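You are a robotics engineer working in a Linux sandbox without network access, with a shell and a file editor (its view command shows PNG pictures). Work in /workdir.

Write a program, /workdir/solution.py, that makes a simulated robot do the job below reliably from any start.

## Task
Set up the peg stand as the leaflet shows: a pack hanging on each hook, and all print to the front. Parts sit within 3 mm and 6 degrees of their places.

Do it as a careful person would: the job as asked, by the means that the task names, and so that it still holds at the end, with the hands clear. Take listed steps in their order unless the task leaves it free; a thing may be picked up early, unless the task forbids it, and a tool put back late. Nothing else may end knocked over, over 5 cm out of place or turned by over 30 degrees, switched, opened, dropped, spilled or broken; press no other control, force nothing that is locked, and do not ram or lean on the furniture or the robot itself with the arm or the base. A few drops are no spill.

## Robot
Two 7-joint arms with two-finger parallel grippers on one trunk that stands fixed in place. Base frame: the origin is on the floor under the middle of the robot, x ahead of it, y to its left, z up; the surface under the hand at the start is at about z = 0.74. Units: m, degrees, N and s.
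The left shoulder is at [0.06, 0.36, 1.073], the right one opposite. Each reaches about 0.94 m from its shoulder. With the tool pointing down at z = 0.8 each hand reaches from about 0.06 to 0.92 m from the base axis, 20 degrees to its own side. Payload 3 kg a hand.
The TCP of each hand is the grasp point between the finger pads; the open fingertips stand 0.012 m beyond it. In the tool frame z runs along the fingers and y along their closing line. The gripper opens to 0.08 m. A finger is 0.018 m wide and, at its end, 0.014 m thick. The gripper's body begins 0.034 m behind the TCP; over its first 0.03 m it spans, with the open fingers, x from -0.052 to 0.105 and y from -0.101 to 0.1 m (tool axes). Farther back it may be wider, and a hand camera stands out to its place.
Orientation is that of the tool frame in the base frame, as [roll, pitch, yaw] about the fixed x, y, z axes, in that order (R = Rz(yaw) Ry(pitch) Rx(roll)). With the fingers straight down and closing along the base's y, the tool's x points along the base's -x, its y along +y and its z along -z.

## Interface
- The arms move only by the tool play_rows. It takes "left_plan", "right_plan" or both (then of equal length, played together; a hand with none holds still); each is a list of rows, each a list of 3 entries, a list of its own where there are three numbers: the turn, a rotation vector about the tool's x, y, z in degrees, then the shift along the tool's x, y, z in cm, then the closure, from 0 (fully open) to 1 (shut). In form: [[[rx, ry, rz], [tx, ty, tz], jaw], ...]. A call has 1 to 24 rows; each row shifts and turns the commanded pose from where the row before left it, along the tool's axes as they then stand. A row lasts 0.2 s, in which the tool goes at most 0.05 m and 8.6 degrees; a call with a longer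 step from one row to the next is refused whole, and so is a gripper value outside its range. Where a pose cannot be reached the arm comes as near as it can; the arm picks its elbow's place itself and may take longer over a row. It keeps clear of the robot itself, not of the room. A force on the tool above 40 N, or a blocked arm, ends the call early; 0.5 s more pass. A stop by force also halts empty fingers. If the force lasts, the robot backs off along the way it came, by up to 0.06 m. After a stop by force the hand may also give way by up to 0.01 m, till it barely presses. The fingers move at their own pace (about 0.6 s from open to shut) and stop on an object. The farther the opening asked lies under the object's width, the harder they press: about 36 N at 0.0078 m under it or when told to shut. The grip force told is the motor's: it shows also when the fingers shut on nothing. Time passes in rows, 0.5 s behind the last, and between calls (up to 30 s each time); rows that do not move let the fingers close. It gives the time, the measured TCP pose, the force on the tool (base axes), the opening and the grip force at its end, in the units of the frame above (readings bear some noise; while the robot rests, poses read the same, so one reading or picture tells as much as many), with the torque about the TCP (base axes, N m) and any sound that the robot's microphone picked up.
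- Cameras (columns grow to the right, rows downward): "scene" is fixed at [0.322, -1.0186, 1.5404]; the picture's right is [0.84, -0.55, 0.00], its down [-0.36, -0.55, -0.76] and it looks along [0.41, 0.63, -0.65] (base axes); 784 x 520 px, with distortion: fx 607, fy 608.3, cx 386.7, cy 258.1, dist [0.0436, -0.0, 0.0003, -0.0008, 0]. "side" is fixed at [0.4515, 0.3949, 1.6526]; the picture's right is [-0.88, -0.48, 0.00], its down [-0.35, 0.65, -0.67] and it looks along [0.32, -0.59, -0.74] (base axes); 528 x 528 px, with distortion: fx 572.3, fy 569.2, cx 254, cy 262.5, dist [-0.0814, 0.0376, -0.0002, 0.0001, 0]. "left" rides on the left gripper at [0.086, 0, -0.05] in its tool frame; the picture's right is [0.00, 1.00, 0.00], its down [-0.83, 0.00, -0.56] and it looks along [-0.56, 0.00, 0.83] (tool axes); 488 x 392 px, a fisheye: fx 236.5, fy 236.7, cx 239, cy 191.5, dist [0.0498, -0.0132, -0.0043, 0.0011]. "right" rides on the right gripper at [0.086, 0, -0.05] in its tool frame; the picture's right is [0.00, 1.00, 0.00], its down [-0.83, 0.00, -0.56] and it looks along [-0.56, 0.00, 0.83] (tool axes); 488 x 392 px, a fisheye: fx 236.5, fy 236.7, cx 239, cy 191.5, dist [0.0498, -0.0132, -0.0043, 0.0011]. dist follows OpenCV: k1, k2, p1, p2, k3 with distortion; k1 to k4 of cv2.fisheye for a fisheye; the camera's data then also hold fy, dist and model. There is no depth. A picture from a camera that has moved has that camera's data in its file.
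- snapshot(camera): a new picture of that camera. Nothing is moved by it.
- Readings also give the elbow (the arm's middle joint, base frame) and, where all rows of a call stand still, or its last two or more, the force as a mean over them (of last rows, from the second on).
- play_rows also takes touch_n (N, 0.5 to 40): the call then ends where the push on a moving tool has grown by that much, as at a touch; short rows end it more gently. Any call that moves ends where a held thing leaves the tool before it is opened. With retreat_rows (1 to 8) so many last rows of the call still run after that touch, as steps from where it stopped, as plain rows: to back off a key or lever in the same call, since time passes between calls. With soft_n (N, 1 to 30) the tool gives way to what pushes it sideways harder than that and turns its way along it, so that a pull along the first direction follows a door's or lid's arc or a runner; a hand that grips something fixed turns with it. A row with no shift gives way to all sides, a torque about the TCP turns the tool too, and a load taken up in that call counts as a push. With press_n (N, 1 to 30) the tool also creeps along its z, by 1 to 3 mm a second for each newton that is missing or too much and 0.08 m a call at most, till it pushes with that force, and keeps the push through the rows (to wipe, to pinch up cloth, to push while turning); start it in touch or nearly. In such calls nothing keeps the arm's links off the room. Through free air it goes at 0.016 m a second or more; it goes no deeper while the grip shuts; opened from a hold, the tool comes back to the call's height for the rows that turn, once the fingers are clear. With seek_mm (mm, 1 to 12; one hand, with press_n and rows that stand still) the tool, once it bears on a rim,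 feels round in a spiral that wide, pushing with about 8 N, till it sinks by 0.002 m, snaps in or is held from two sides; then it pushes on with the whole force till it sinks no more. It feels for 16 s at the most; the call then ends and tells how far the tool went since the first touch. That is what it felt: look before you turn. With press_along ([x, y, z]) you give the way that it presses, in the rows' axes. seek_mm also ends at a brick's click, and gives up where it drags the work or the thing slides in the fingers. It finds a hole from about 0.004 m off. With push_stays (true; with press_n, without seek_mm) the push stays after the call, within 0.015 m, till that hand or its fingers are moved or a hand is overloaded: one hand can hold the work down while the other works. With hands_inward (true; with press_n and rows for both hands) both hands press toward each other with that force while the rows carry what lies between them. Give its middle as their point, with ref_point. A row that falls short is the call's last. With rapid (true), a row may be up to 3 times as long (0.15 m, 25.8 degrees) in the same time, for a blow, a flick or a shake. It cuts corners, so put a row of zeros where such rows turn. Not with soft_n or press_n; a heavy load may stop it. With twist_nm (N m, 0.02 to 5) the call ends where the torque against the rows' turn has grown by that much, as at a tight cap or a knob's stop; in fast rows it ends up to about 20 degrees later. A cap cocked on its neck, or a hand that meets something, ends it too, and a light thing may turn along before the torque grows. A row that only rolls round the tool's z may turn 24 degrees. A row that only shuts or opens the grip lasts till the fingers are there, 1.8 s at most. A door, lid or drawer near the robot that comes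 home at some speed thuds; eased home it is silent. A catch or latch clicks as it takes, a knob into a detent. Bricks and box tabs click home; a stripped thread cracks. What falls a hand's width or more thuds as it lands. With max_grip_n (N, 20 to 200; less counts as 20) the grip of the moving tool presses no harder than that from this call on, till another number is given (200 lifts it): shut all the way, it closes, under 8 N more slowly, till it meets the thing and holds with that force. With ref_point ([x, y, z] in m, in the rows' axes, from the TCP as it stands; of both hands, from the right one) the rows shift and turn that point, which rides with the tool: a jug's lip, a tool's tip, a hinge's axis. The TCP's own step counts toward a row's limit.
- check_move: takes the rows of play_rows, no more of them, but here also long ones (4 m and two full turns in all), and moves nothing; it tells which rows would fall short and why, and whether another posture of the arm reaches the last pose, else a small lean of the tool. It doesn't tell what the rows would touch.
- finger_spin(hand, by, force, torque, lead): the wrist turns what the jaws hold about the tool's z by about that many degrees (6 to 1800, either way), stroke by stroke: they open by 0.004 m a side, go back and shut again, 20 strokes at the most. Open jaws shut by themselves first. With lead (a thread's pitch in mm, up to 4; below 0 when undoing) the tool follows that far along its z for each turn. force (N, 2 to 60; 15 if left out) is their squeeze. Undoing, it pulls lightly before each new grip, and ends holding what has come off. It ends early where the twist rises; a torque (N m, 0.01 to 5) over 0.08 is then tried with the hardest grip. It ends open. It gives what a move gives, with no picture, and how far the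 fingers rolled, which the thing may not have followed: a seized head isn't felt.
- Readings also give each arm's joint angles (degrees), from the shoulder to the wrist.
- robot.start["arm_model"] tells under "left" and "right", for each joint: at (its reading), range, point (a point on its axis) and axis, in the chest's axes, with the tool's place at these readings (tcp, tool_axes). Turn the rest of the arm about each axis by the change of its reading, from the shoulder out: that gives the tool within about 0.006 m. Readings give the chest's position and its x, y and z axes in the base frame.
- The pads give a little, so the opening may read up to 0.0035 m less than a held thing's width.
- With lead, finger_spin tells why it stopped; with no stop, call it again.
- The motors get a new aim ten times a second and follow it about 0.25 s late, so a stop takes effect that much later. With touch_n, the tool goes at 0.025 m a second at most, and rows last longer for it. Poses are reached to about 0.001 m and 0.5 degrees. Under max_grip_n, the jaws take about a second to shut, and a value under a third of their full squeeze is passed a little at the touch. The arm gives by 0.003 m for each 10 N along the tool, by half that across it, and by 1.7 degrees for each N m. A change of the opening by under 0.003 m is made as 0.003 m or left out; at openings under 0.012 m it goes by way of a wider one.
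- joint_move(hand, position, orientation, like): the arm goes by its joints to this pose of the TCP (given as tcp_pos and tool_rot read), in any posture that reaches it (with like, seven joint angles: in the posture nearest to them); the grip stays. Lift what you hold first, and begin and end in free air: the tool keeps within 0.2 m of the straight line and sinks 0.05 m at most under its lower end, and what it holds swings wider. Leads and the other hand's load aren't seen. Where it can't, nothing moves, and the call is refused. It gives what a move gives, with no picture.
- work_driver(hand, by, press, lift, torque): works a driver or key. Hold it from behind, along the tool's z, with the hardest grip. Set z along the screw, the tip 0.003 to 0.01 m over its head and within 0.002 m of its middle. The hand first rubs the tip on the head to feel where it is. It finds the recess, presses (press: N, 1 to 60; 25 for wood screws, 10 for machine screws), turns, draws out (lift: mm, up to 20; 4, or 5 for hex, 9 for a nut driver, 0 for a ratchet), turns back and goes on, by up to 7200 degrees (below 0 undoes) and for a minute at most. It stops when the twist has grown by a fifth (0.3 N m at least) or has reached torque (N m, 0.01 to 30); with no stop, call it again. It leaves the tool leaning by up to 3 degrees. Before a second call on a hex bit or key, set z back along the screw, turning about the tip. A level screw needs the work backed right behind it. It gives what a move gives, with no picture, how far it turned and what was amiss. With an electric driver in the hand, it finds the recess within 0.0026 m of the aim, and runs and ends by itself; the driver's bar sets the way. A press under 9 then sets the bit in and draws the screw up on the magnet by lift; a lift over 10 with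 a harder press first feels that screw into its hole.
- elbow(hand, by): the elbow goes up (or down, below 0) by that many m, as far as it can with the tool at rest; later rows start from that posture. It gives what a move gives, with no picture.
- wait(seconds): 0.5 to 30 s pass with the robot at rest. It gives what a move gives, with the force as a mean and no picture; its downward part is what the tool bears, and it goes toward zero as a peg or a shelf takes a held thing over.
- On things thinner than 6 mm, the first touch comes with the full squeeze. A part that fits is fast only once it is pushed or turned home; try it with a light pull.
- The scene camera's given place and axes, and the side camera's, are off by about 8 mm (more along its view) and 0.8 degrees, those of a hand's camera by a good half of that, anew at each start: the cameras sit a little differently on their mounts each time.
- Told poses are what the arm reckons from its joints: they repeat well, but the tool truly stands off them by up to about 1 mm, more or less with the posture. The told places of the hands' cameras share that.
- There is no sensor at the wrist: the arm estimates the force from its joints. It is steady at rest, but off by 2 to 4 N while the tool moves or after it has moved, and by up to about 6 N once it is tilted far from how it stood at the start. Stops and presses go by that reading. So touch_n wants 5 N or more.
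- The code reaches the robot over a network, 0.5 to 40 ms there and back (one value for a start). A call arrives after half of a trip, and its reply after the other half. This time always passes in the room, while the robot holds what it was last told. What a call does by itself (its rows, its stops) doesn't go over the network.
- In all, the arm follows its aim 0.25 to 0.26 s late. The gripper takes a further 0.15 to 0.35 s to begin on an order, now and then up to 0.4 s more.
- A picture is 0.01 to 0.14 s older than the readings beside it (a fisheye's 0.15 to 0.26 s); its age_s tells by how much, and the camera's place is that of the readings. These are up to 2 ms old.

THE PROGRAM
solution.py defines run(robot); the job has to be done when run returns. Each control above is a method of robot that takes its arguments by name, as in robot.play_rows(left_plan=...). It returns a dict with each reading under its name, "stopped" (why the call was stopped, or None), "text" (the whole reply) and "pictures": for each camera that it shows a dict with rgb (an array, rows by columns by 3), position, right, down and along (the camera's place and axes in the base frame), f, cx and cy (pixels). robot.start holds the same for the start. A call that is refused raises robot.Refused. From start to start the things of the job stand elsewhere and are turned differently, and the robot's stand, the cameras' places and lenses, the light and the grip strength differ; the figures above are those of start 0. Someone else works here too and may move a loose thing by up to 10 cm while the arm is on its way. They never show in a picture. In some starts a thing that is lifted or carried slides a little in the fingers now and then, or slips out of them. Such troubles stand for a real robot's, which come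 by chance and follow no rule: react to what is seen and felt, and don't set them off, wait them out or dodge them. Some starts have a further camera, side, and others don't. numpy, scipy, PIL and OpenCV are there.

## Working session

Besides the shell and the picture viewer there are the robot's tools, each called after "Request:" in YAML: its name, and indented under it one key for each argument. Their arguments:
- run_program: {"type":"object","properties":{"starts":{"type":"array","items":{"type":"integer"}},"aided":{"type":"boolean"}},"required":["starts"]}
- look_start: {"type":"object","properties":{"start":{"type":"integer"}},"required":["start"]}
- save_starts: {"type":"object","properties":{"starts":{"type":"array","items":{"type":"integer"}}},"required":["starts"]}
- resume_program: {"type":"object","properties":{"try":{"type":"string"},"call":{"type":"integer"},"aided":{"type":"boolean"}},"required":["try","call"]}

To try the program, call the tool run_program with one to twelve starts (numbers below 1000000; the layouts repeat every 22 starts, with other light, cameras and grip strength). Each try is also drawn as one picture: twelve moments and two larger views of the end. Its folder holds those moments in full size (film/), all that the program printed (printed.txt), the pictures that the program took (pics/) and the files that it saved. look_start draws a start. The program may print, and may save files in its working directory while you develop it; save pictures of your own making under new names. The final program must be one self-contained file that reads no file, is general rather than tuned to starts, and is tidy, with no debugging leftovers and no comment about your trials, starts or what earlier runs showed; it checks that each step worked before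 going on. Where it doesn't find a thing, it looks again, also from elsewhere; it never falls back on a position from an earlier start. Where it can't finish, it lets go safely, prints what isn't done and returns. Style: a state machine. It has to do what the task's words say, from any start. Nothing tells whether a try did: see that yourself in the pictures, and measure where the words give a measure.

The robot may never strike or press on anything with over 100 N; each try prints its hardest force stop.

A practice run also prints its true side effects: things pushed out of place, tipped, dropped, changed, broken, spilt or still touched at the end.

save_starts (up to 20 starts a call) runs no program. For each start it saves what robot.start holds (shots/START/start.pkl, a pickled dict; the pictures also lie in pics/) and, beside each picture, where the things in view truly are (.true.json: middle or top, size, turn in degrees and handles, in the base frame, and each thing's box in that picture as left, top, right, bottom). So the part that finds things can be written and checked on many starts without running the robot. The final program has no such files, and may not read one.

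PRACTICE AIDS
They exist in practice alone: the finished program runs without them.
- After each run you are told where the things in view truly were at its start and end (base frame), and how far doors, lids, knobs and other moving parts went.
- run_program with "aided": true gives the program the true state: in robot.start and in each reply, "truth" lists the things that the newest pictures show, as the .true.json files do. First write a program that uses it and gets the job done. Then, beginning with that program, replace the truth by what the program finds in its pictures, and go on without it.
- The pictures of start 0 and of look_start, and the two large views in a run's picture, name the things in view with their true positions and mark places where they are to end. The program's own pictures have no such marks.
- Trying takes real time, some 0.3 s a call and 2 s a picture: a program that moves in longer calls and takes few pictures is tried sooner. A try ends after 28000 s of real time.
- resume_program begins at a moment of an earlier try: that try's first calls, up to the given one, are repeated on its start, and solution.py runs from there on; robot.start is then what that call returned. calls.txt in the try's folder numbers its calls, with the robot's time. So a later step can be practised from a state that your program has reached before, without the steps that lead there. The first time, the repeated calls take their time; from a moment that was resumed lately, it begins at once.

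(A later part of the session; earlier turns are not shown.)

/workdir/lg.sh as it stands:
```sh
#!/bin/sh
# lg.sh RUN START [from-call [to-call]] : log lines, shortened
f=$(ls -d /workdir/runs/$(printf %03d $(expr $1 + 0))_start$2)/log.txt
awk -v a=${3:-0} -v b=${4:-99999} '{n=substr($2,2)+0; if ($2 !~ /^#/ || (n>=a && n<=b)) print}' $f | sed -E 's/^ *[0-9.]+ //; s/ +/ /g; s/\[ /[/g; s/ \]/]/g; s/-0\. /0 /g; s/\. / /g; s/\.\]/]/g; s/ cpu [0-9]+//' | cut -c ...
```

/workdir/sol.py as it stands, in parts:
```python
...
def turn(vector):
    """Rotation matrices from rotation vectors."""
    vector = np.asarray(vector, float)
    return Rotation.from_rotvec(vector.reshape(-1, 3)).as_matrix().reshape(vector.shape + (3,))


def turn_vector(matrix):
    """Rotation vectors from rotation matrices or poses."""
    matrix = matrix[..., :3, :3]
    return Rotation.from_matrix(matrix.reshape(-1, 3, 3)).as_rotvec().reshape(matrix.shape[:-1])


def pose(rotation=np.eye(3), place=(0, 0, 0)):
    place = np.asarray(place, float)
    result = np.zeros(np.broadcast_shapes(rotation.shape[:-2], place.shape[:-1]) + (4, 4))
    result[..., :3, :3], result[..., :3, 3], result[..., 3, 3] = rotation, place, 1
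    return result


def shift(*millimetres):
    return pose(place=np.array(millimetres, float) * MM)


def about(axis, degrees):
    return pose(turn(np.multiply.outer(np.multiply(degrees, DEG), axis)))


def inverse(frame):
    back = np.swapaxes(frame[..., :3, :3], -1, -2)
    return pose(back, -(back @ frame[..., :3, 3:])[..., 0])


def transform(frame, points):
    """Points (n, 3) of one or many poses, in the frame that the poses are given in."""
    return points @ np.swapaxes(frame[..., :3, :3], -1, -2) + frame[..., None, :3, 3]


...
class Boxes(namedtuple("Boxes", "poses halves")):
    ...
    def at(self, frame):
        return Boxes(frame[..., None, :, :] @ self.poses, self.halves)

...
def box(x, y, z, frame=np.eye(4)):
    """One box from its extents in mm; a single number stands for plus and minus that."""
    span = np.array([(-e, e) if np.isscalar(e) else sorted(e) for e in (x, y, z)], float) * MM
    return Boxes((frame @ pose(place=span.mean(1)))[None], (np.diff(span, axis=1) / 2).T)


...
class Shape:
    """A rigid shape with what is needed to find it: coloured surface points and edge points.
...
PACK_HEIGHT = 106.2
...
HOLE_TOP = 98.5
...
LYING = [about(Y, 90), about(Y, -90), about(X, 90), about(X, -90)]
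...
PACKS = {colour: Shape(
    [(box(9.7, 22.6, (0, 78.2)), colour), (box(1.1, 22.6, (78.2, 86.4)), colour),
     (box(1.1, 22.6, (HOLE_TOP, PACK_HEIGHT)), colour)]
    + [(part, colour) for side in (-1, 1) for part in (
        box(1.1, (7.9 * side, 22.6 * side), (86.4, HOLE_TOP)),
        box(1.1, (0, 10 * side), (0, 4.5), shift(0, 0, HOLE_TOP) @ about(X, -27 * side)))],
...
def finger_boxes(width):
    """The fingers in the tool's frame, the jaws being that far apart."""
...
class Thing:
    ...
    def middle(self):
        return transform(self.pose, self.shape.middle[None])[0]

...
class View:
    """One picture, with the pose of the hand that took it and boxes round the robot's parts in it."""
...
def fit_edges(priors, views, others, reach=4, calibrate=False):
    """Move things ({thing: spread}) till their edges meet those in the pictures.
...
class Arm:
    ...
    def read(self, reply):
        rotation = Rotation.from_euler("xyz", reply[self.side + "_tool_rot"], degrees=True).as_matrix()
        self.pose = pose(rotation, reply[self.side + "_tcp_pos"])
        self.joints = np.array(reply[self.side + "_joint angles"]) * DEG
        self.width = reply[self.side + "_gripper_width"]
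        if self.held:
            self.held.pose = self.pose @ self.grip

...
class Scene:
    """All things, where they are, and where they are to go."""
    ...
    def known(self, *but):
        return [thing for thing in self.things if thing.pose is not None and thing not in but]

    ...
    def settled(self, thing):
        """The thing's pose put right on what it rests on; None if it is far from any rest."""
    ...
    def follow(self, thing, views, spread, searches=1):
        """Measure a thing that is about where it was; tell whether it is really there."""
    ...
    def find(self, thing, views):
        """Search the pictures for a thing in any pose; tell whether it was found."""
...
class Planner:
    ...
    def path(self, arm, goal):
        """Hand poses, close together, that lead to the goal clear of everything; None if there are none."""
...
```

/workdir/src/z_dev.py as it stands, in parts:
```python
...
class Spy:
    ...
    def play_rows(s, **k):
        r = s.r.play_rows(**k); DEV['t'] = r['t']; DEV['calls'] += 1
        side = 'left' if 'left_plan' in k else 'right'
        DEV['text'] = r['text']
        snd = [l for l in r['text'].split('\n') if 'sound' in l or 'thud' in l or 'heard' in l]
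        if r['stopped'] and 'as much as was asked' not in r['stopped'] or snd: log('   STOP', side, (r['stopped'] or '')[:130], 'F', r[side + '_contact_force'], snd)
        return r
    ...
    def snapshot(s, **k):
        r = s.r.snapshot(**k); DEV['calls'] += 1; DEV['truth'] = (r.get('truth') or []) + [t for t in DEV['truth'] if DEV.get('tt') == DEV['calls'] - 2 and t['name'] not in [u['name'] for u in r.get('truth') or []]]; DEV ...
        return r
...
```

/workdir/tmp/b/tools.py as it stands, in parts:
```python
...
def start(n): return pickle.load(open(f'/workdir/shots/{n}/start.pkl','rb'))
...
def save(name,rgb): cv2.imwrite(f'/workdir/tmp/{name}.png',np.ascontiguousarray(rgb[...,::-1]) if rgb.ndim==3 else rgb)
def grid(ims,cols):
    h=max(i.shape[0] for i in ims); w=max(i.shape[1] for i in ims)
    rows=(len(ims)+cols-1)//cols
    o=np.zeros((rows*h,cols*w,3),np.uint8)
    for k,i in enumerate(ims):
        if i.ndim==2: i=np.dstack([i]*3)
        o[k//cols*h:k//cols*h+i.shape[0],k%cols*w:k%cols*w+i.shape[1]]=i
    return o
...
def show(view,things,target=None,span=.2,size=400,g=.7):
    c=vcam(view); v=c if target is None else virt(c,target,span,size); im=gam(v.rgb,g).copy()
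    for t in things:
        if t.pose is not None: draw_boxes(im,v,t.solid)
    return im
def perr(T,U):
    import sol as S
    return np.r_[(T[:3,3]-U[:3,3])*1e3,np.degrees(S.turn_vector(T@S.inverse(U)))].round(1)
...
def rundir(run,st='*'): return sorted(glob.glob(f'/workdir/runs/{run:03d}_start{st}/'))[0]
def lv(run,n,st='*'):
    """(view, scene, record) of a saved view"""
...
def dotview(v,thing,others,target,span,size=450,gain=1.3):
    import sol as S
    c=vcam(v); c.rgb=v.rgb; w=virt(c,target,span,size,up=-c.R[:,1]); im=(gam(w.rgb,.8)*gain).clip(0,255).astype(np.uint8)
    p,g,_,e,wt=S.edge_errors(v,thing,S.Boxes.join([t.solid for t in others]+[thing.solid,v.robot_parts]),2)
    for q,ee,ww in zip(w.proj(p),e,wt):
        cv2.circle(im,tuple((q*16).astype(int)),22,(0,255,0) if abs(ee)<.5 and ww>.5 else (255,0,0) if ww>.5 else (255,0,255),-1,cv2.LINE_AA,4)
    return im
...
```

View /workdir/tmp/a.png

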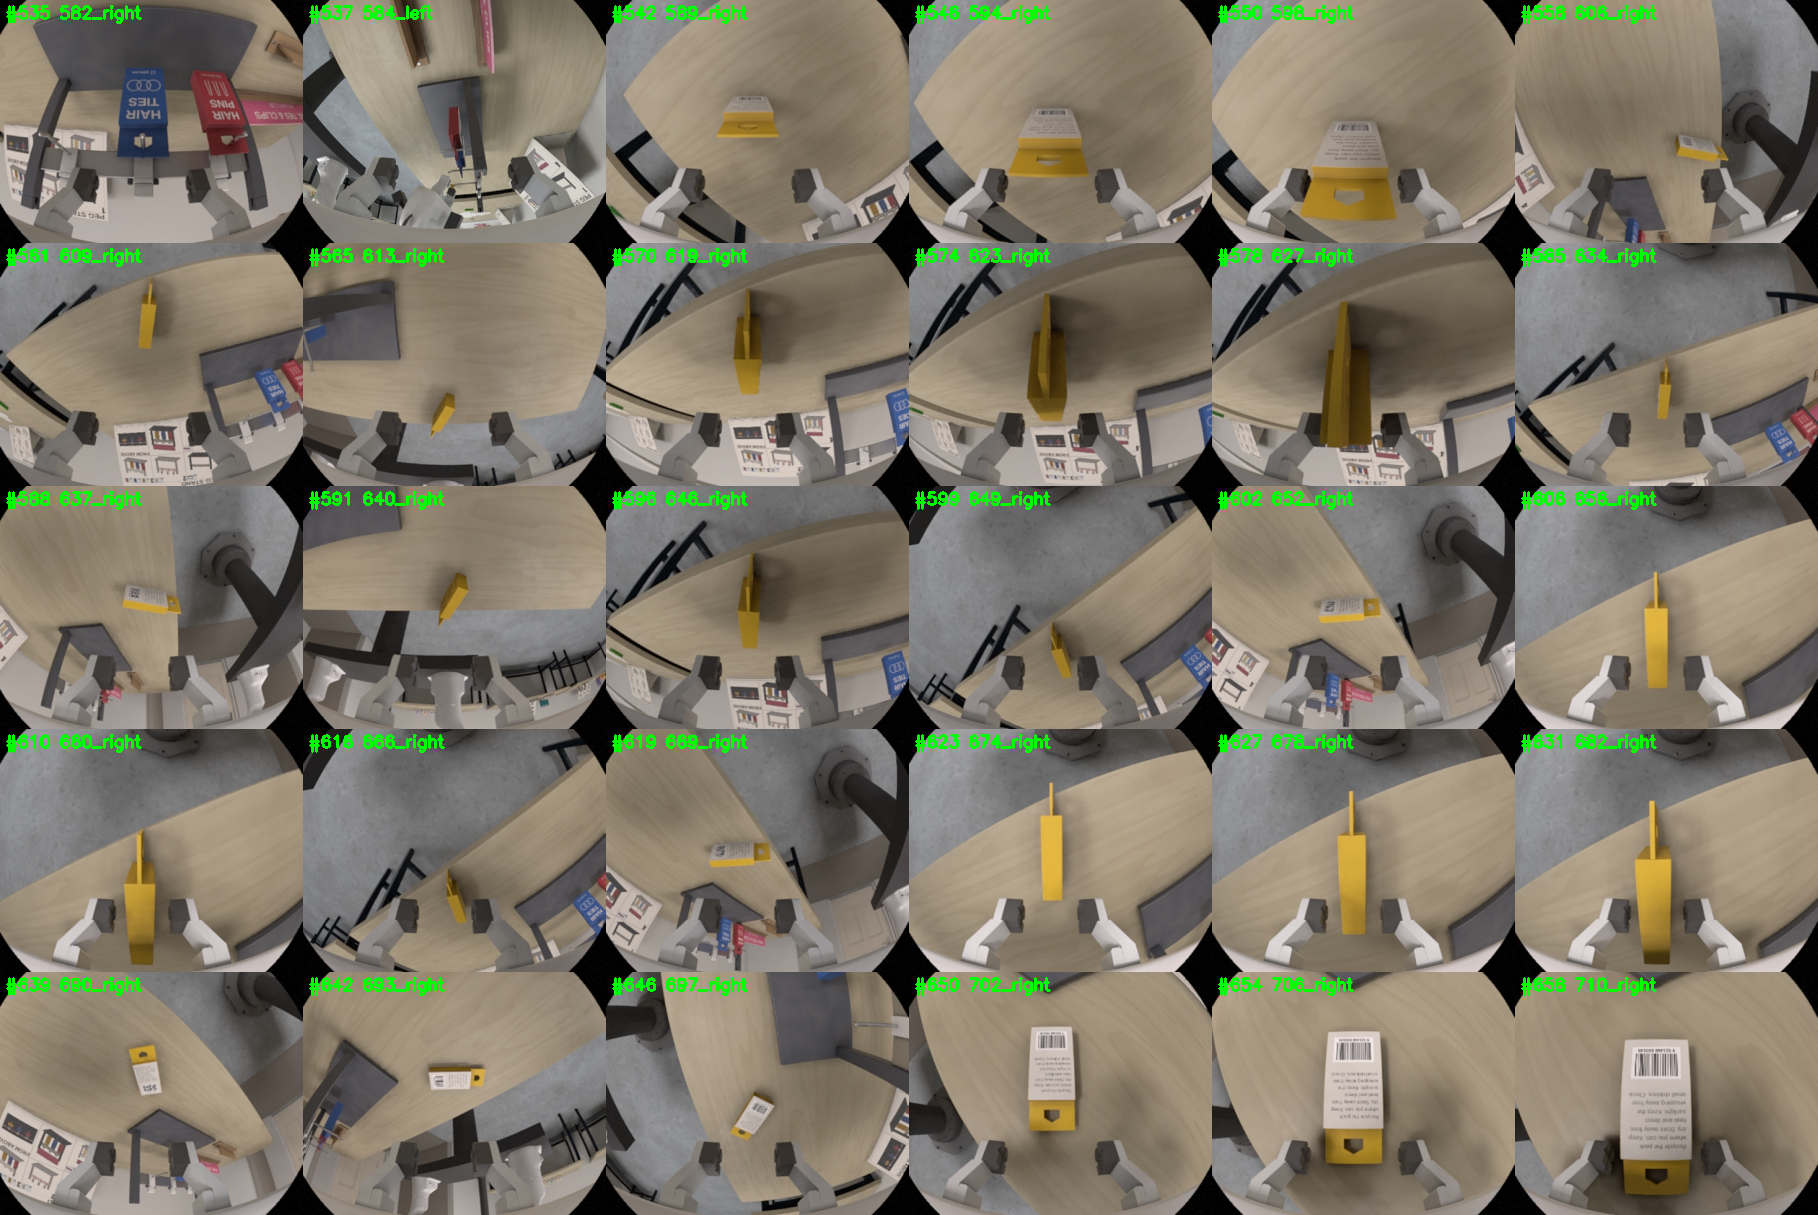

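View /workdir/tmp/b.png

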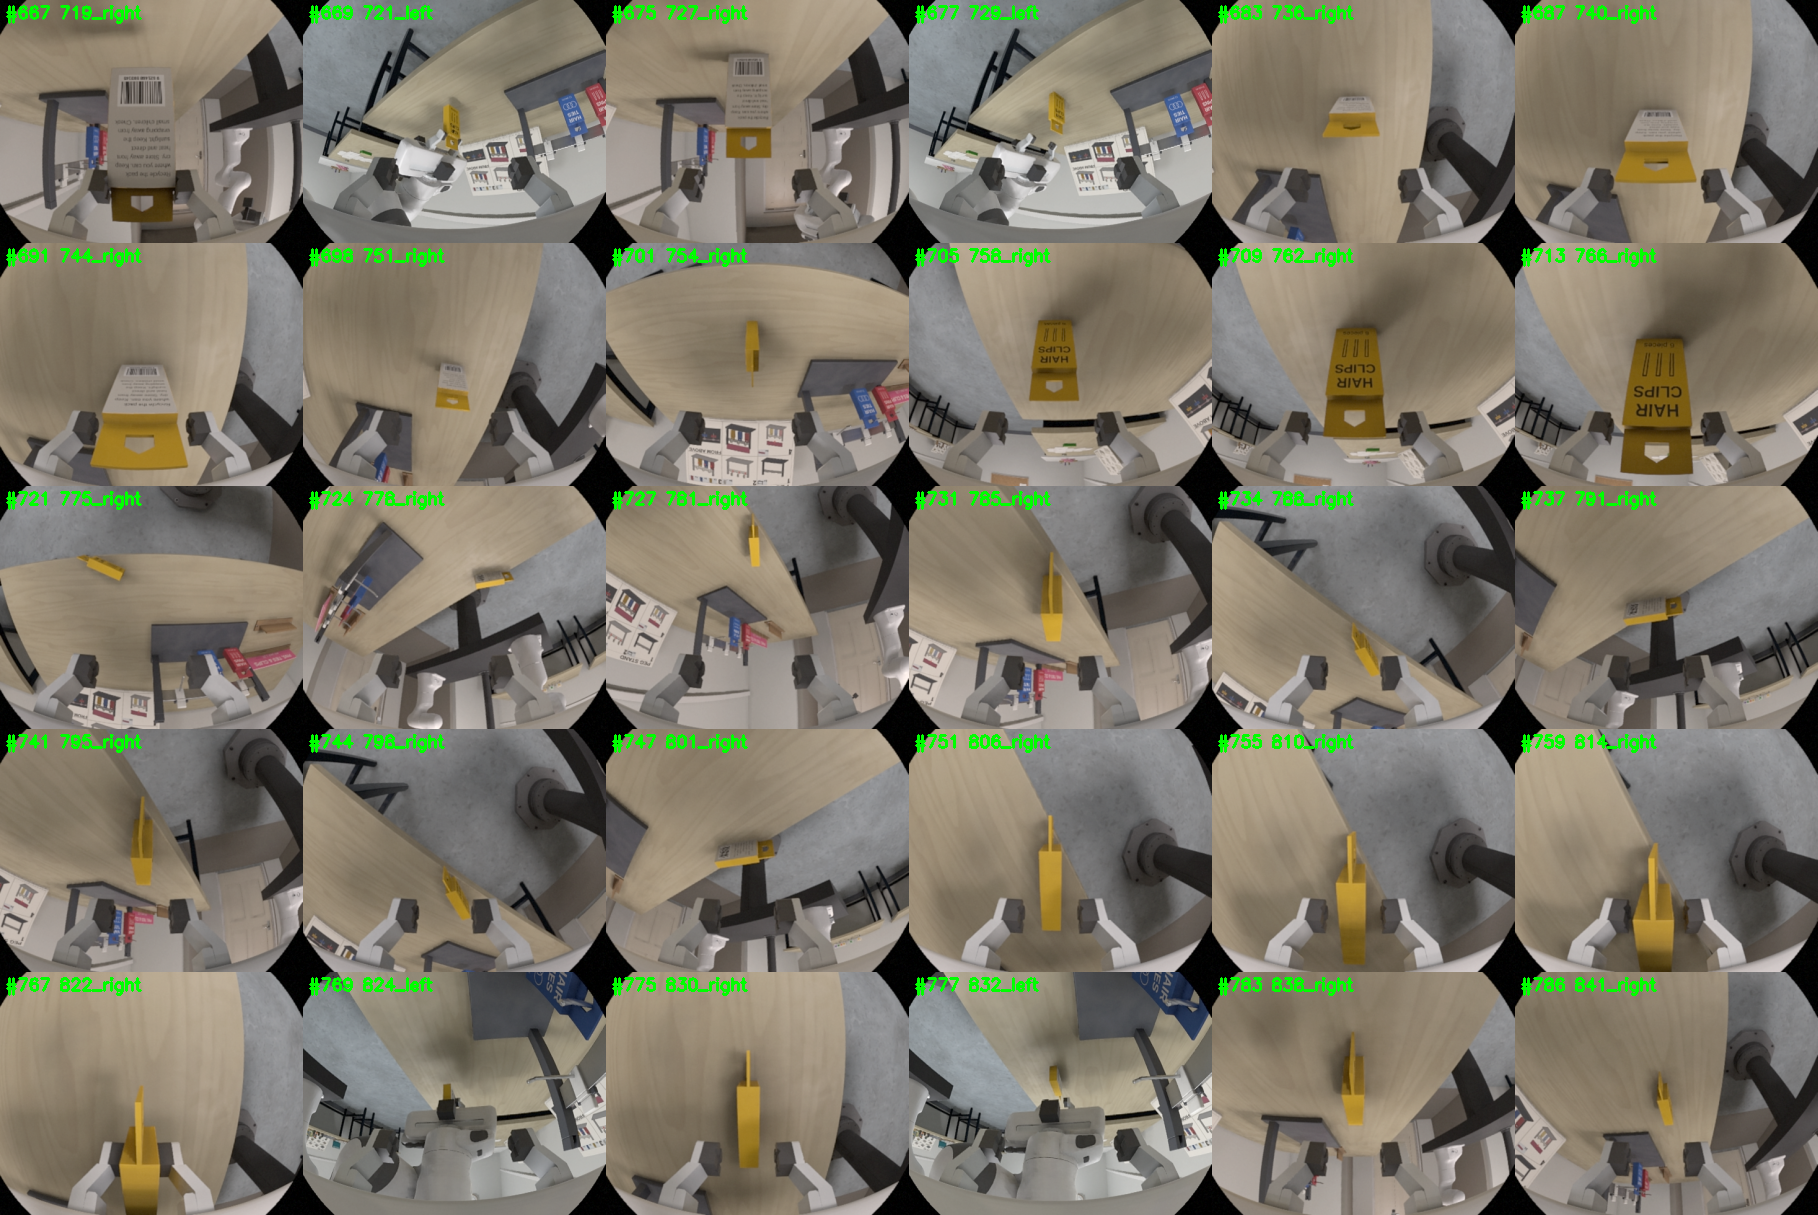

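```bash
cd /workdir && cat >> tools.py <<'EOF'

def pv(run,st,name,cal,w=0.036):
    """View of a picture of a run without logs; cal=(run, view no) of a dev run of the same start and hand"""
    import sol as S
    f=rundir(run,st)+'pics/'+name; j=json.load(open(f+'.json')); rgb=cv2.imread(f+'.png')[...,::-1].copy()
    v,sc,d=lv(cal[0],cal[1],st); c=v.camera; assert d['side'] in name
    F=S.pose(S.turn(S.turn_vector(np.array([j['right'],j['down'],j['along']]).T)),j['position'])
    hand=F@S.inverse(c.told_mount)
    v=S.View(c,rgb,hand,S.finger_boxes(w).at(hand)); v.rgb=rgb; v.n=name
    return v,sc
EOF
./lg.sh 28 82 300 332 | grep "follow\|PICK\|CHECK" | head -8; cat > t_r82.py <<'EOF'
from tools import *
import sol as S
def V(n,w=.036): return pv(27,82,n+'_right',(28,93),w)[0]
_,sc,d=lv(28,93,82); y=sc.packs[2]
from scipy.spatial.transform import Rotation
def ps(T): return None if T is None else (T[:3,3].round(4), Rotation.from_matrix(T[:3,:3]).as_euler('zyx',degrees=True).round(1), 'mid',S.transform(T,y.shape.middle[None])[0].round(4))
ims=[]
for finds,follows in ((['634','637','640'],['646']),(['649','652'],['656','660']),(['775','778','781'],['785']),(['788','791'],['795'])):
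    y.pose=None; y.last_pose=None
    vs=[V(n) for n in finds]; print(finds, sc.find(y,vs), ps(y.pose)); planned=y.pose
    ims+= [show(v,[y],y.middle,.2,300) for v in vs[:2]]
    views=[]
    for n in follows:
        views.insert(0,V(n)); r=sc.follow(y,views,S.STILL); print('  ',n,r,perr(y.pose,planned),ps(y.pose))
    ims.append(show(views[0],[y],y.middle,.2,300))
save('a',grid(ims,6))
EOF
python3 t_r82.py 2>&1 | grep -v Gimbal
```

```text
#300 follow yellow pack [83, 82] True [1.83, 1.83] moved [-0.2 0.1 0.3 -0.1 -0.1 0] ERR [1.2 0.2 0.7] yaw -0.4 tilt 0.2/0
#304 follow yellow pack [84, 83, 82] True [1.81, 1.82] moved [0 0 0.2 0 -0.1 0.1] ERR [1.1 0.2 0.8] yaw -0.3 tilt 0.3/0
#314 follow yellow pack [85, 86] True [1.65, 1.65] moved [0.1 0.5 0.6 0.3 0 -0] ERR [-0.4 0.4 1.7] yaw -0.4 tilt 1.3/1
#318 follow yellow pack [87, 88] True [1.66, 1.66] moved [0 0 0.4 0 0 -0] ERR [-0.3 0.5 1.7] yaw -0.4 tilt 1.3/1
#324 follow yellow pack [89, 90] True [1.75, 1.82] moved [0 -0.8 -0.1 -0.4 -0.1 -0] ERR [-0.3 0.2 0.5] yaw -0.1 tilt 1.4/1
#328 CHECK ('yellow pack', 2)
#332 follow yellow pack [91, 92] True [1.37, 1.35] moved [-0.8 0.2 -0.5 -0.5 0.2 0.1] ERR [-1 0.4 0.5] yaw 0.1 tilt 1.0/1
#332 PICK ('header', None)
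Traceback (most recent call last):
  File "/workdir/t_r82.py", line 10, in <module>
    vs=[V(n) for n in finds]; print(finds, sc.find(y,vs), ps(y.pose)); planned=y.pose
        ~^^^
  File "/workdir/t_r82.py", line 3, in V
    def V(n,w=.036): return pv(27,82,n+'_right',(28,93),w)[0]
                            ~~^^^^^^^^^^^^^^^^^^^^^^^^^^^^
  File "/workdir/tools.py", line 132, in pv
    v,sc,d=lv(cal[0],cal[1],st); c=v.camera; assert d['side'] in name
                                                    ^^^^^^^^^^^^^^^^^
AssertionError
```

View /workdir/tmp/a.png

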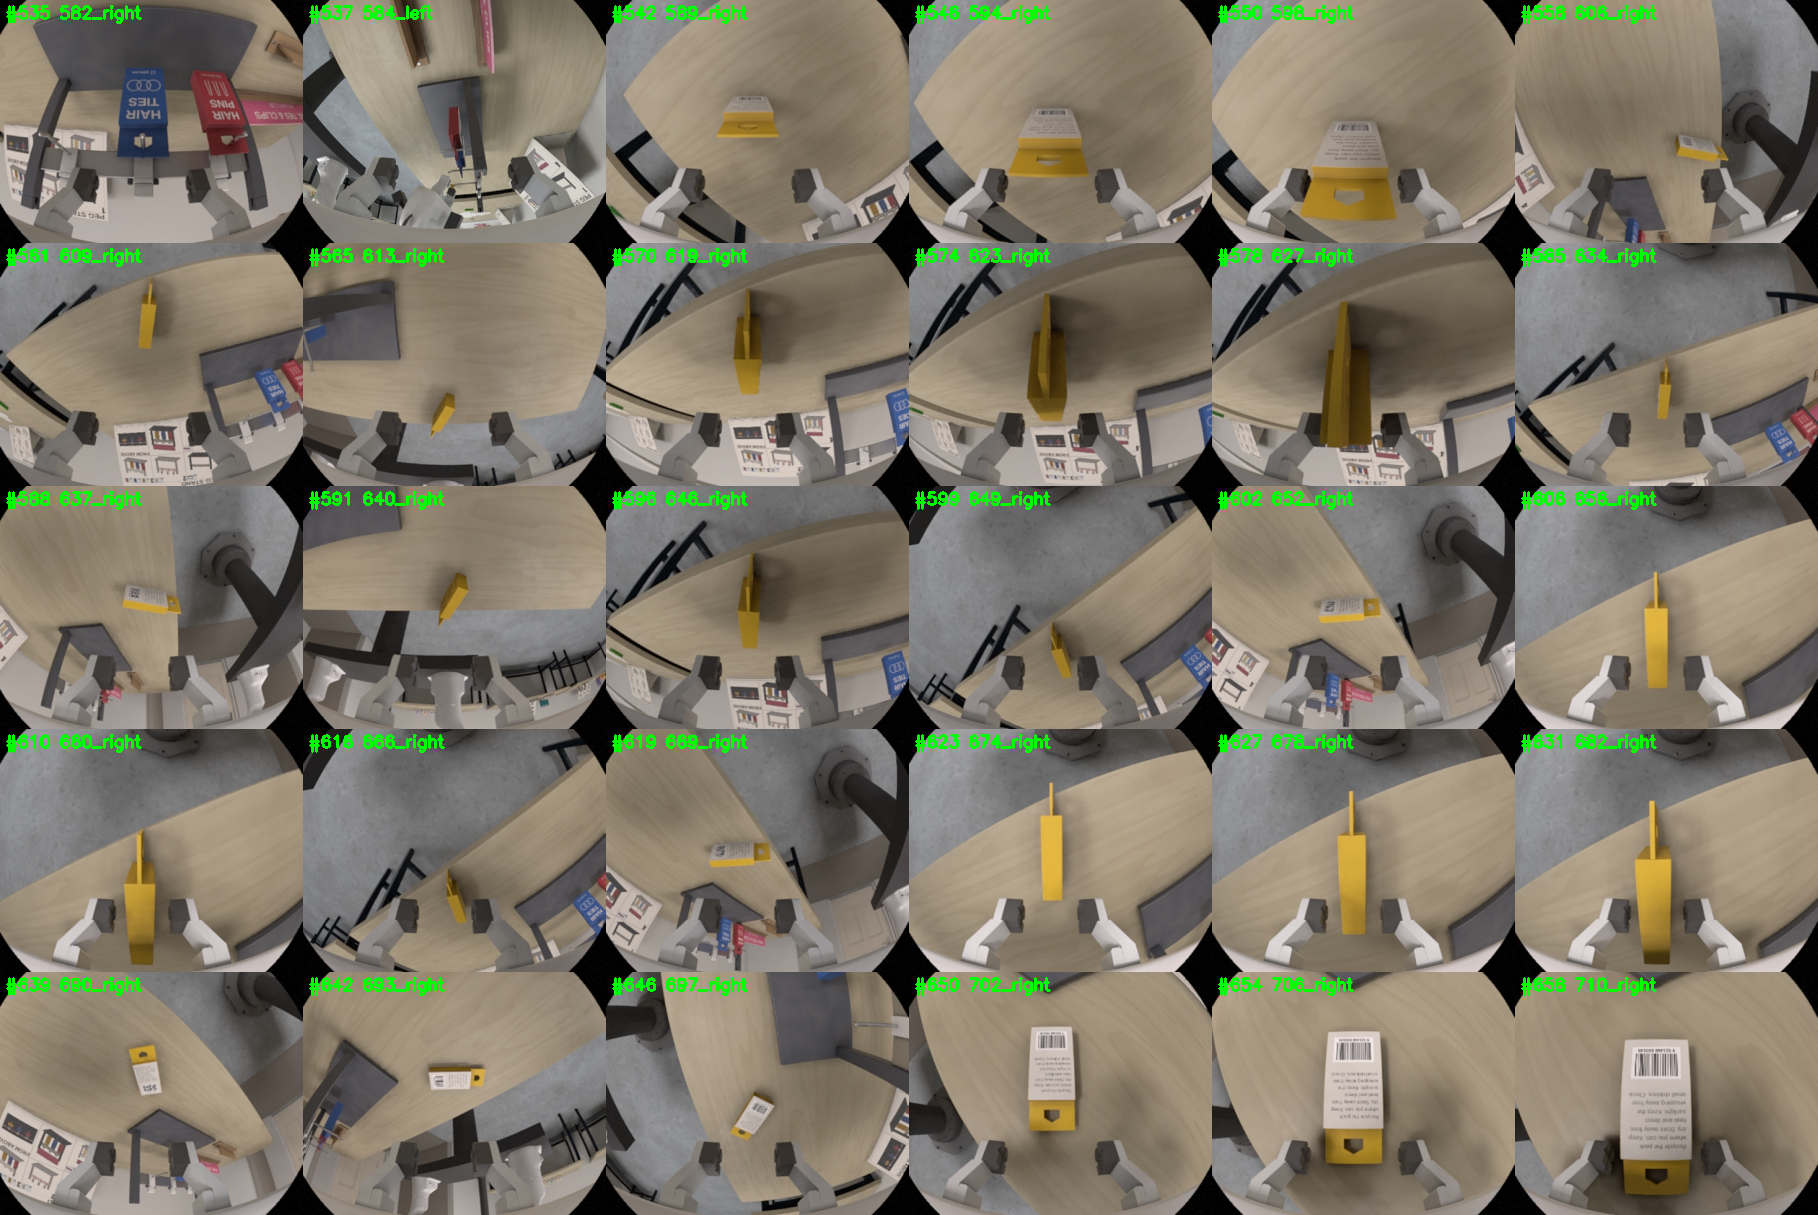

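```bash
cd /workdir && sed -i 's/(28,93)/(28,91)/; s/lv(28,93,82)/lv(28,91,82)/' t_r82.py && python3 t_r82.py 2>&1 | grep -v Gimbal
```

```text
['634', '637', '640'] True (array([ 0.6 , -0.39,  0.76]), array([179.8, -65.8, -90.2]), 'mid', array([ 0.56, -0.37,  0.76]))
   646 True [11.  -3.8 -5.  -0.8 -1.6  0.5] (array([ 0.62, -0.39,  0.76]), array([175.8, -66.2, -94.7]), 'mid', array([ 0.57, -0.38,  0.76]))
['649', '652'] True (array([ 0.61, -0.39,  0.76]), array([179.6, -65.6, -90.5]), 'mid', array([ 0.56, -0.37,  0.76]))
   656 True [ 0.6  0.4  0.2 -0.  -0.   0.3] (array([ 0.61, -0.39,  0.76]), array([179.5, -65.9, -90.6]), 'mid', array([ 0.56, -0.37,  0.76]))
   660 True [ 2.4 -2.3 -9.1 -2.4  2.   0.3] (array([ 0.61, -0.39,  0.75]), array([-175.6,  -65.9,  -88.5]), 'mid', array([ 0.56, -0.37,  0.75]))
['775', '778', '781'] True (array([ 0.55, -0.36,  0.76]), array([  0. , -26.6,  90.1]), 'mid', array([ 0.53, -0.41,  0.76]))
   785 True [ 4.1 10.3 -4.3  1.1 -0.8  0.4] (array([ 0.56, -0.35,  0.76]), array([  0.9, -26.1,  91.5]), 'mid', array([ 0.54, -0.4 ,  0.76]))
['788', '791'] True (array([ 0.55, -0.37,  0.76]), array([  0.3, -26.2,  89.9]), 'mid', array([ 0.53, -0.41,  0.76]))
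   795 True [ 5.3 10.7 -4.2  1.3 -0.6  0.1] (array([ 0.56, -0.35,  0.76]), array([  1. , -26.1,  91.4]), 'mid', array([ 0.54, -0.4 ,  0.76]))
```

```bash
cd /workdir && cat > t_r82.py <<'EOF'
from tools import *
import sol as S
def V(n,w=.036): return pv(27,82,n+'_right',(28,91),w)[0]
_,sc,d=lv(28,91,82); y=sc.packs[2]
pol=S.Scene._polish
def p(s,t,ev,start,*a):
    r=pol(s,t,ev,start,*a)
    if VERB: print('     polish start',perr(start,planned),'->',perr(r.pose,planned),'merit %.2f met %.2f'%(r.merit,r.edges_met))
    return r
S.Scene._polish=p
ims=[]
for finds,follows in ((['634','637','640'],['646']),(['649','652'],['656','660']),(['775','778','781'],['785'])):
    y.pose=None; y.last_pose=None; VERB=0
    vs=[V(n) for n in finds]; print(finds, sc.find(y,vs)); planned=y.pose; VERB=1
    views=[]
    for n in follows:
        views.insert(0,V(n)); r=sc.follow(y,views,S.STILL); print('  ',n,r,perr(y.pose,planned))
    got=y.pose; m=y.middle
    for y.pose in (planned,got): ims.append(dotview(views[0],y,sc.known(y),m,.13,480))
save('a',grid(ims[0::2]+ims[1::2],3))
EOF
python3 t_r82.py 2>&1 | grep -v Gimbal
```

```text
['634', '637', '640'] True
     polish start [0. 0. 0. 0. 0. 0.] -> [11.  -3.8 -5.  -0.8 -1.6  0.5] merit 1.65 met 0.71
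     polish start [ 1.8  1.1  0.4  0.4 -0.6  0.3] -> [11.3 -4.  -5.1 -0.9 -1.6  0.5] merit 1.64 met 0.71
   646 True [11.  -3.8 -5.  -0.8 -1.6  0.5]
['649', '652'] True
     polish start [0. 0. 0. 0. 0. 0.] -> [ 0.6  0.4  0.2 -0.  -0.   0.3] merit 1.69 met 0.70
     polish start [ 1.1  0.2 -0.4 -1.  -0.4  0.3] -> [ 3.  -1.4 -2.5 -2.5 -2.7  0.3] merit 1.78 met 0.82
   656 True [ 0.6  0.4  0.2 -0.  -0.   0.3]
     polish start [ 0.6  0.4  0.2 -0.  -0.   0.3] -> [ 2.4 -2.3 -9.1 -2.4  2.   0.3] merit 1.76 met 0.81
   660 True [ 2.4 -2.3 -9.1 -2.4  2.   0.3]
['775', '778', '781'] True
     polish start [0. 0. 0. 0. 0. 0.] -> [ 4.1 10.3 -4.3  1.1 -0.8  0.4] merit 1.77 met 0.81
   785 True [ 4.1 10.3 -4.3  1.1 -0.8  0.4]
```

View /workdir/tmp/a.png

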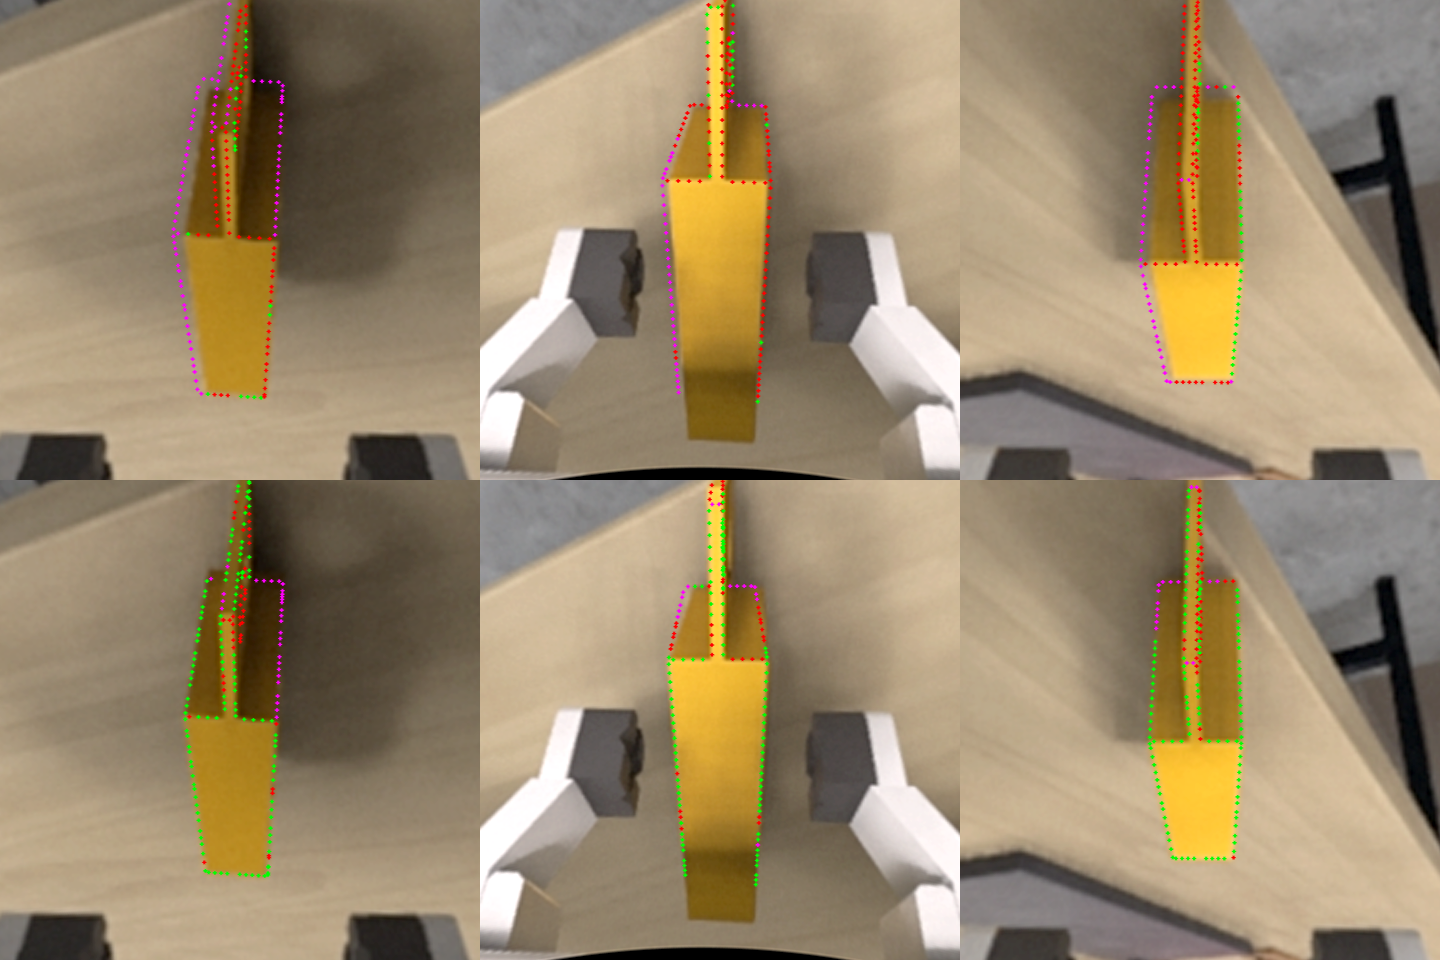

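```bash
cd /workdir && cat > t_r82b.py <<'EOF'
from tools import *
import sol as S
from sol import box, shift, about, X,Z, HOLE_TOP, PACK_HEIGHT, LYING
def V(n,w=.036): return pv(27,82,n+'_right',(28,91),w)[0]
_,sc,d=lv(28,91,82); y=sc.packs[2]
def mk(hx,hy=22.6,colour='yellow'):
    return S.Shape([(box(hx, hy, (0, 78.2)), colour), (box(1.1, hy, (78.2, 86.4)), colour),(box(1.1, hy, (HOLE_TOP, PACK_HEIGHT)), colour)]
    + [(part, colour) for side in (-1, 1) for part in (box(1.1, (7.9 * side, hy * side), (86.4, HOLE_TOP)),box(1.1, (0, 10 * side), (0, 4.5), shift(0, 0, HOLE_TOP) @ about(X, -27 * side)))],
    prints=[(box((hx-.1, 11), 23, (0, 78.2)), "label")], rests=[np.eye(4)] + LYING, flips=[about(Z, 180)], points=700)
hs=[8,8.4,8.8,9.2,9.7,10.1]
shapes=[mk(h) for h in hs]; print(hs)
for finds,more in ((['606','609','613'],['619','623','627']),(['634','637','640'],['646']),(['649','652'],['656','660']),(['666','669'],['674','678','682']),(['788','791'],['795','806','810','814'])):
    y.pose=None; y.last_pose=None; y.shape=S.PACKS['yellow']
    vs=[V(n) for n in finds]; sc.find(y,vs); planned=y.pose
    ms=[V(n) for n in more]; out=[]
    for y.shape in shapes:
        y.pose=planned; y.pose=sc.settled(y)
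        out.append(S.fit_edges({y:S.STILL},ms+vs,sc.known(),4)[y])
    print(finds,more,np.round(out,2))
EOF
python3 t_r82b.py 2>&1 | grep -v Gimbal; grep -h "jaws.*-> 0.01[5-9]" runs/0[12]*/log.txt | awk '{print $7,$8,$9}' | sort | uniq -c | sort -rn | head -20
```

```text
[8, 8.4, 8.8, 9.2, 9.7, 10.1]
['606', '609', '613'] ['619', '623', '627'] [0.5  0.53 0.57 0.67 0.72 0.7 ]
['634', '637', '640'] ['646'] [0.62 0.72 0.75 0.75 0.66 0.57]
['649', '652'] ['656', '660'] [0.52 0.69 0.8  0.8  0.63 0.58]
['666', '669'] ['674', '678', '682'] [0.56 0.72 0.8  0.8  0.65 0.58]
['788', '791'] ['795', '806', '810', '814'] [0.57 0.65 0.72 0.72 0.53 0.49]
     13 200} -> 0.0194
     10 200} -> 0.0192
      8 200} -> 0.0195
      7 200} -> 0.0196
      6 20} -> 0.0196
      4 20} -> 0.0195
      4 200} -> 0.0191
      4 200} -> 0.0189
      2 200} -> 0.0193
      1 20} -> 0.0198
      1 20} -> 0.019
      1 200} -> 0.019
```

```bash
cd /workdir && sed -n 566,586p runs/027_start82/calls.txt | tr '\n' ';'; cat > solution.py <<'EOF'
def run(robot):
    print(robot.start["text"][:1500])
EOF
```

```text
566 847.1 s play_rows;567 852.5 s play_rows;568 857.0 s play_rows;569 857.8 s play_rows;570 857.8 s snapshot;571 859.4 s play_rows;572 861.3 s play_rows;573 862.0 s play_rows;574 862.1 s snapshot;575 863.5 s play_rows;576 865.1 s play_rows;577 865.8 s play_rows;578 865.9 s snapshot;579 867.5 s play_rows;580 869.0 s play_rows;581 871.3 s play_rows;582 873.0 s play_rows;583 875.1 s play_rows;584 875.9 s play_rows;585 875.9 s snapshot;586 880.2 s play_rows;
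```

Request:
resume_program:
  try: "027_start82"
  call: 580

```text
start 82: the program ran to its end; ended at 869 s after 0 calls; force stops 0; side effects: ps pack yellow is still touched; picture: runs/029_start82/film.png
truly, at the start (base frame, m): display hook middle [0.68, 0.215, 0.785], turned -90.0 degrees; pack of hair pins middle [0.726, -0.608, 0.793], turned -96.0 degrees; display hook middle [0.68, 0.15, 0.785], turned -90.0 degrees; pack of hair ties middle [0.711, -0.36, 0.793], turned 169.0 degrees; display hook middle [0.68, 0.085, 0.785], turned -90.0 degrees; pack of hair clips middle [0.657, -0.617, 0.793], turned 57.0 degrees; header board middle [0.845, 0.18, 0.781], turned -90.0 degrees; peg stand frame middle [0.76, -0.15, 0.848], turned -90.0 degrees
truly, at the end (base frame, m): display hook middle [0.77, -0.065, 0.899], turned -90.0 degrees; pack of hair pins middle [0.765, -0.066, 0.839], turned -90.0 degrees; display hook middle [0.77, -0.15, 0.899], turned -90.0 degrees; pack of hair ties middle [0.764, -0.15, 0.839], turned -90.0 degrees; display hook middle [0.77, -0.235, 0.9], turned -90.0 degrees; pack of hair clips middle [0.56, -0.37, 0.762], turned 72.0 degrees; header board middle [0.845, 0.18, 0.781], turned -90.0 degrees; peg stand frame middle [0.76, -0.15, 0.848], turned -90.0 degrees
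t: 869.0
left_tcp_pos: [0.4193, 0.3299, 1.1002]
left_tool_rot: [179.9, 0.0, 179.9]
left_contact_force: [-1.1, 0.1, 1.2]
left_mean force: [-1.11, 0.08, 1.12]
left_torque: [-0.09, -0.04, 0.03]
left_gripper_width: 0.0801
left_finger_force: 0.1
left_joint angles: [7.7, -35.0, -2.5, 147.7, -1.6, 67.3, 6.1]
left_elbow: [-0.052, 0.379, 1.379]
right_tcp_pos: [0.5686, -0.3738, 0.7778]
right_tool_rot: [179.9, 24.8, 155.0]
right_contact_force: [1.2, 1.1, 1.7]
right_mean force: [1.22, 1.13, 1.91]
right_torque: [0.06, 0.22, 0.08]
right_gripper_width: 0.0179
right_finger_force: 21.8
right_joint angles: [23.4, 31.8, -16.5, 143.8, 20.9, -15.9, 14.7]
right_elbow: [0.284, -0.2889, 1.3002]
right joints allow a turn about the tool's z of: [160.0, -320.0]
chest position: [0.0002, -0.0001, 1.0731]
chest axes: [[1.0, 0.0, 0.0], [0.0, 1.0, 0.0], [0.0, 0.0, 1.0]]
```

Request:
resume_program:
  try: "027_start82"
  call: 581

```text
start 82: the program ran to its end; ended at 872 s after 0 calls; force stops 0; side effects: ps pack yellow is still touched; picture: runs/030_start82/film.png
truly, at the start (base frame, m): display hook middle [0.68, 0.215, 0.785], turned -90.0 degrees; pack of hair pins middle [0.726, -0.608, 0.793], turned -96.0 degrees; display hook middle [0.68, 0.15, 0.785], turned -90.0 degrees; pack of hair ties middle [0.711, -0.36, 0.793], turned 169.0 degrees; display hook middle [0.68, 0.085, 0.785], turned -90.0 degrees; pack of hair clips middle [0.657, -0.617, 0.793], turned 57.0 degrees; header board middle [0.845, 0.18, 0.781], turned -90.0 degrees; peg stand frame middle [0.76, -0.15, 0.848], turned -90.0 degrees
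truly, at the end (base frame, m): display hook middle [0.77, -0.065, 0.899], turned -90.0 degrees; pack of hair pins middle [0.765, -0.066, 0.839], turned -90.0 degrees; display hook middle [0.77, -0.15, 0.899], turned -90.0 degrees; pack of hair ties middle [0.764, -0.15, 0.839], turned -90.0 degrees; display hook middle [0.77, -0.235, 0.9], turned -90.0 degrees; pack of hair clips middle [0.559, -0.37, 0.804], turned 75.0 degrees; header board middle [0.845, 0.18, 0.781], turned -90.0 degrees; peg stand frame middle [0.76, -0.15, 0.848], turned -90.0 degrees
t: 871.8
left_tcp_pos: [0.4193, 0.3299, 1.1002]
left_tool_rot: [179.9, 0.0, 179.9]
left_contact_force: [-0.8, -0.3, 0.8]
left_torque: [0.07, -0.07, -0.03]
left_gripper_width: 0.0801
left_finger_force: 0.1
left_joint angles: [7.7, -35.0, -2.5, 147.7, -1.6, 67.3, 6.1]
left_elbow: [-0.052, 0.3789, 1.3791]
right_tcp_pos: [0.5681, -0.3743, 0.82]
right_tool_rot: [-180.0, 24.8, 155.0]
right_contact_force: [1.4, 0.7, -0.3]
right_torque: [0.1, 0.15, -0.03]
right_gripper_width: 0.0176
right_finger_force: 22.3
right_joint angles: [31.8, 25.0, -24.7, 146.2, 23.6, -10.4, 12.1]
right_elbow: [0.2489, -0.2828, 1.3282]
right joints allow a turn about the tool's z of: [160.0, -320.0]
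chest position: [0.0002, -0.0001, 1.0731]
chest axes: [[1.0, 0.0, 0.0], [0.0, 1.0, 0.0], [0.0, 0.0, 1.0]]
```

```bash
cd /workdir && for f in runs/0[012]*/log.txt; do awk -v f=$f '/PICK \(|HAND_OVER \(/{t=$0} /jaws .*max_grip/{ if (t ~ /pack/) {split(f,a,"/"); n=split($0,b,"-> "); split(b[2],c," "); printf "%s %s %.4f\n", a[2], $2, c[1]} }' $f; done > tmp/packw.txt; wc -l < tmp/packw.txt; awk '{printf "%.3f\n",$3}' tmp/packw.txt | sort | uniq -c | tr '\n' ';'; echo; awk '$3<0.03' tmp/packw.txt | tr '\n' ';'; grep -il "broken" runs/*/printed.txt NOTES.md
```

```text
295
      5 0.019;      7 0.020;      1 0.022;      1 0.042;     16 0.043;     29 0.044;    227 0.045;      3 0.046;      5 0.047;      1 0.048;
017_start17 #239 0.0190;017_start17 #264 0.0198;021_start34 #251 0.0196;021_start34 #275 0.0196;021_start36 #211 0.0195;021_start38 #211 0.0196;021_start38 #243 0.0196;021_start39 #933 0.0195;021_start39 #958 0.0195;021_start39 #985 0.0195;024_start49 #290 0.0196;024_start49 #323 0.0196;028_start92 #255 0.0216;
```

```bash
cd /workdir && cat > solution.py <<'EOF'
def run(robot):
    import numpy as np
    from scipy.spatial.transform import Rotation
    R=Rotation.from_euler('xyz',robot.start['right_tool_rot'],degrees=True).as_matrix()
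    def rep(n,r): print(n,r['t'],r['right_gripper_width'],r['right_finger_force'],r['right_contact_force'],r['stopped'])
    z=[0,0,0]; op=1-36/80
    for k in range(3):
        rep('hold',robot.play_rows(right_plan=[[z,z,1]]*10))
    for k in range(2):
        rep('open',robot.play_rows(right_plan=[[z,z,op]]*3))
        rep('shut',robot.play_rows(right_plan=[[z,z,1]]*3,max_grip_n=20))
    rep('open',robot.play_rows(right_plan=[[z,z,op]]*3))
    rep('back',robot.play_rows(right_plan=[[z,[0,0,-1],op]]*6))
    robot.snapshot(camera='right')
EOF
```

```text
(no output)
```

Request:
resume_program:
  try: "027_start82"
  call: 580

```text
start 82: the program ran to its end; ended at 886 s after 10 calls; force stops 0; side effects: none; picture: runs/031_start82/film.png
truly, at the start (base frame, m): display hook middle [0.68, 0.215, 0.785], turned -90.0 degrees; pack of hair pins middle [0.726, -0.608, 0.793], turned -96.0 degrees; display hook middle [0.68, 0.15, 0.785], turned -90.0 degrees; pack of hair ties middle [0.711, -0.36, 0.793], turned 169.0 degrees; display hook middle [0.68, 0.085, 0.785], turned -90.0 degrees; pack of hair clips middle [0.657, -0.617, 0.793], turned 57.0 degrees; header board middle [0.845, 0.18, 0.781], turned -90.0 degrees; peg stand frame middle [0.76, -0.15, 0.848], turned -90.0 degrees
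truly, at the end (base frame, m): display hook middle [0.77, -0.065, 0.899], turned -90.0 degrees; pack of hair pins middle [0.765, -0.066, 0.839], turned -90.0 degrees; display hook middle [0.77, -0.15, 0.899], turned -90.0 degrees; pack of hair ties middle [0.764, -0.15, 0.839], turned -90.0 degrees; display hook middle [0.77, -0.235, 0.9], turned -90.0 degrees; pack of hair clips middle [0.559, -0.37, 0.762], turned 67.0 degrees; header board middle [0.845, 0.18, 0.781], turned -90.0 degrees; peg stand frame middle [0.76, -0.15, 0.848], turned -90.0 degrees
hold 871.8 0.0176 22.1 [1.1, 1.3, 1.7] None
hold 874.4 0.0176 21.9 [1.1, 1.2, 1.7] None
hold 876.9 0.0176 21.8 [1.1, 1.1, 1.7] None
open 878.5 0.0358 0.0 [1.1, 1.1, 1.7] None
shut 880.0 0.0176 22.3 [1.2, 1.3, 1.5] None
open 881.5 0.0358 0.1 [1.0, 1.3, 1.7] None
shut 883.1 0.0176 21.8 [1.0, 1.3, 1.7] None
open 884.6 0.0358 0.1 [1.2, 1.2, 1.6] None
back 886.4 0.0358 0.0 [0.7, 1.1, -0.8] None
```

```bash
cd /workdir && ls runs/031_start82/pics/ | tail -n 3 && cat > t_r82c.py <<'EOF'
exec(open('t_r82b.py').read().split('for finds')[0])
n=sorted(os.path.basename(f)[:-4] for f in glob.glob('runs/031_start82/pics/*right.png'))[-1]
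v=pv(31,82,n,(28,91))[0]
y.pose=None; y.last_pose=None
sc.find(y,[V(k) for k in ['606','609','613']]); planned=y.pose
ims=[]
for vv in (V('619'),v):
    out=[]
    for y.shape in shapes:
        y.pose=planned; y.pose=sc.settled(y)
        out.append(S.fit_edges({y:S.STILL},[vv],sc.known(),4)[y])
    print(np.round(out,2)); y.shape=shapes[4]; ims.append(dotview(vv,y,sc.known(y),y.middle,.13,480))
save('a',grid(ims,2))
EOF
python3 t_r82c.py
```

```text
641_right.json
641_right.png
[8, 8.4, 8.8, 9.2, 9.7, 10.1]
[0.55 0.6  0.67 0.75 0.74 0.72]
[0.66 0.65 0.72 0.75 0.55 0.38]
```

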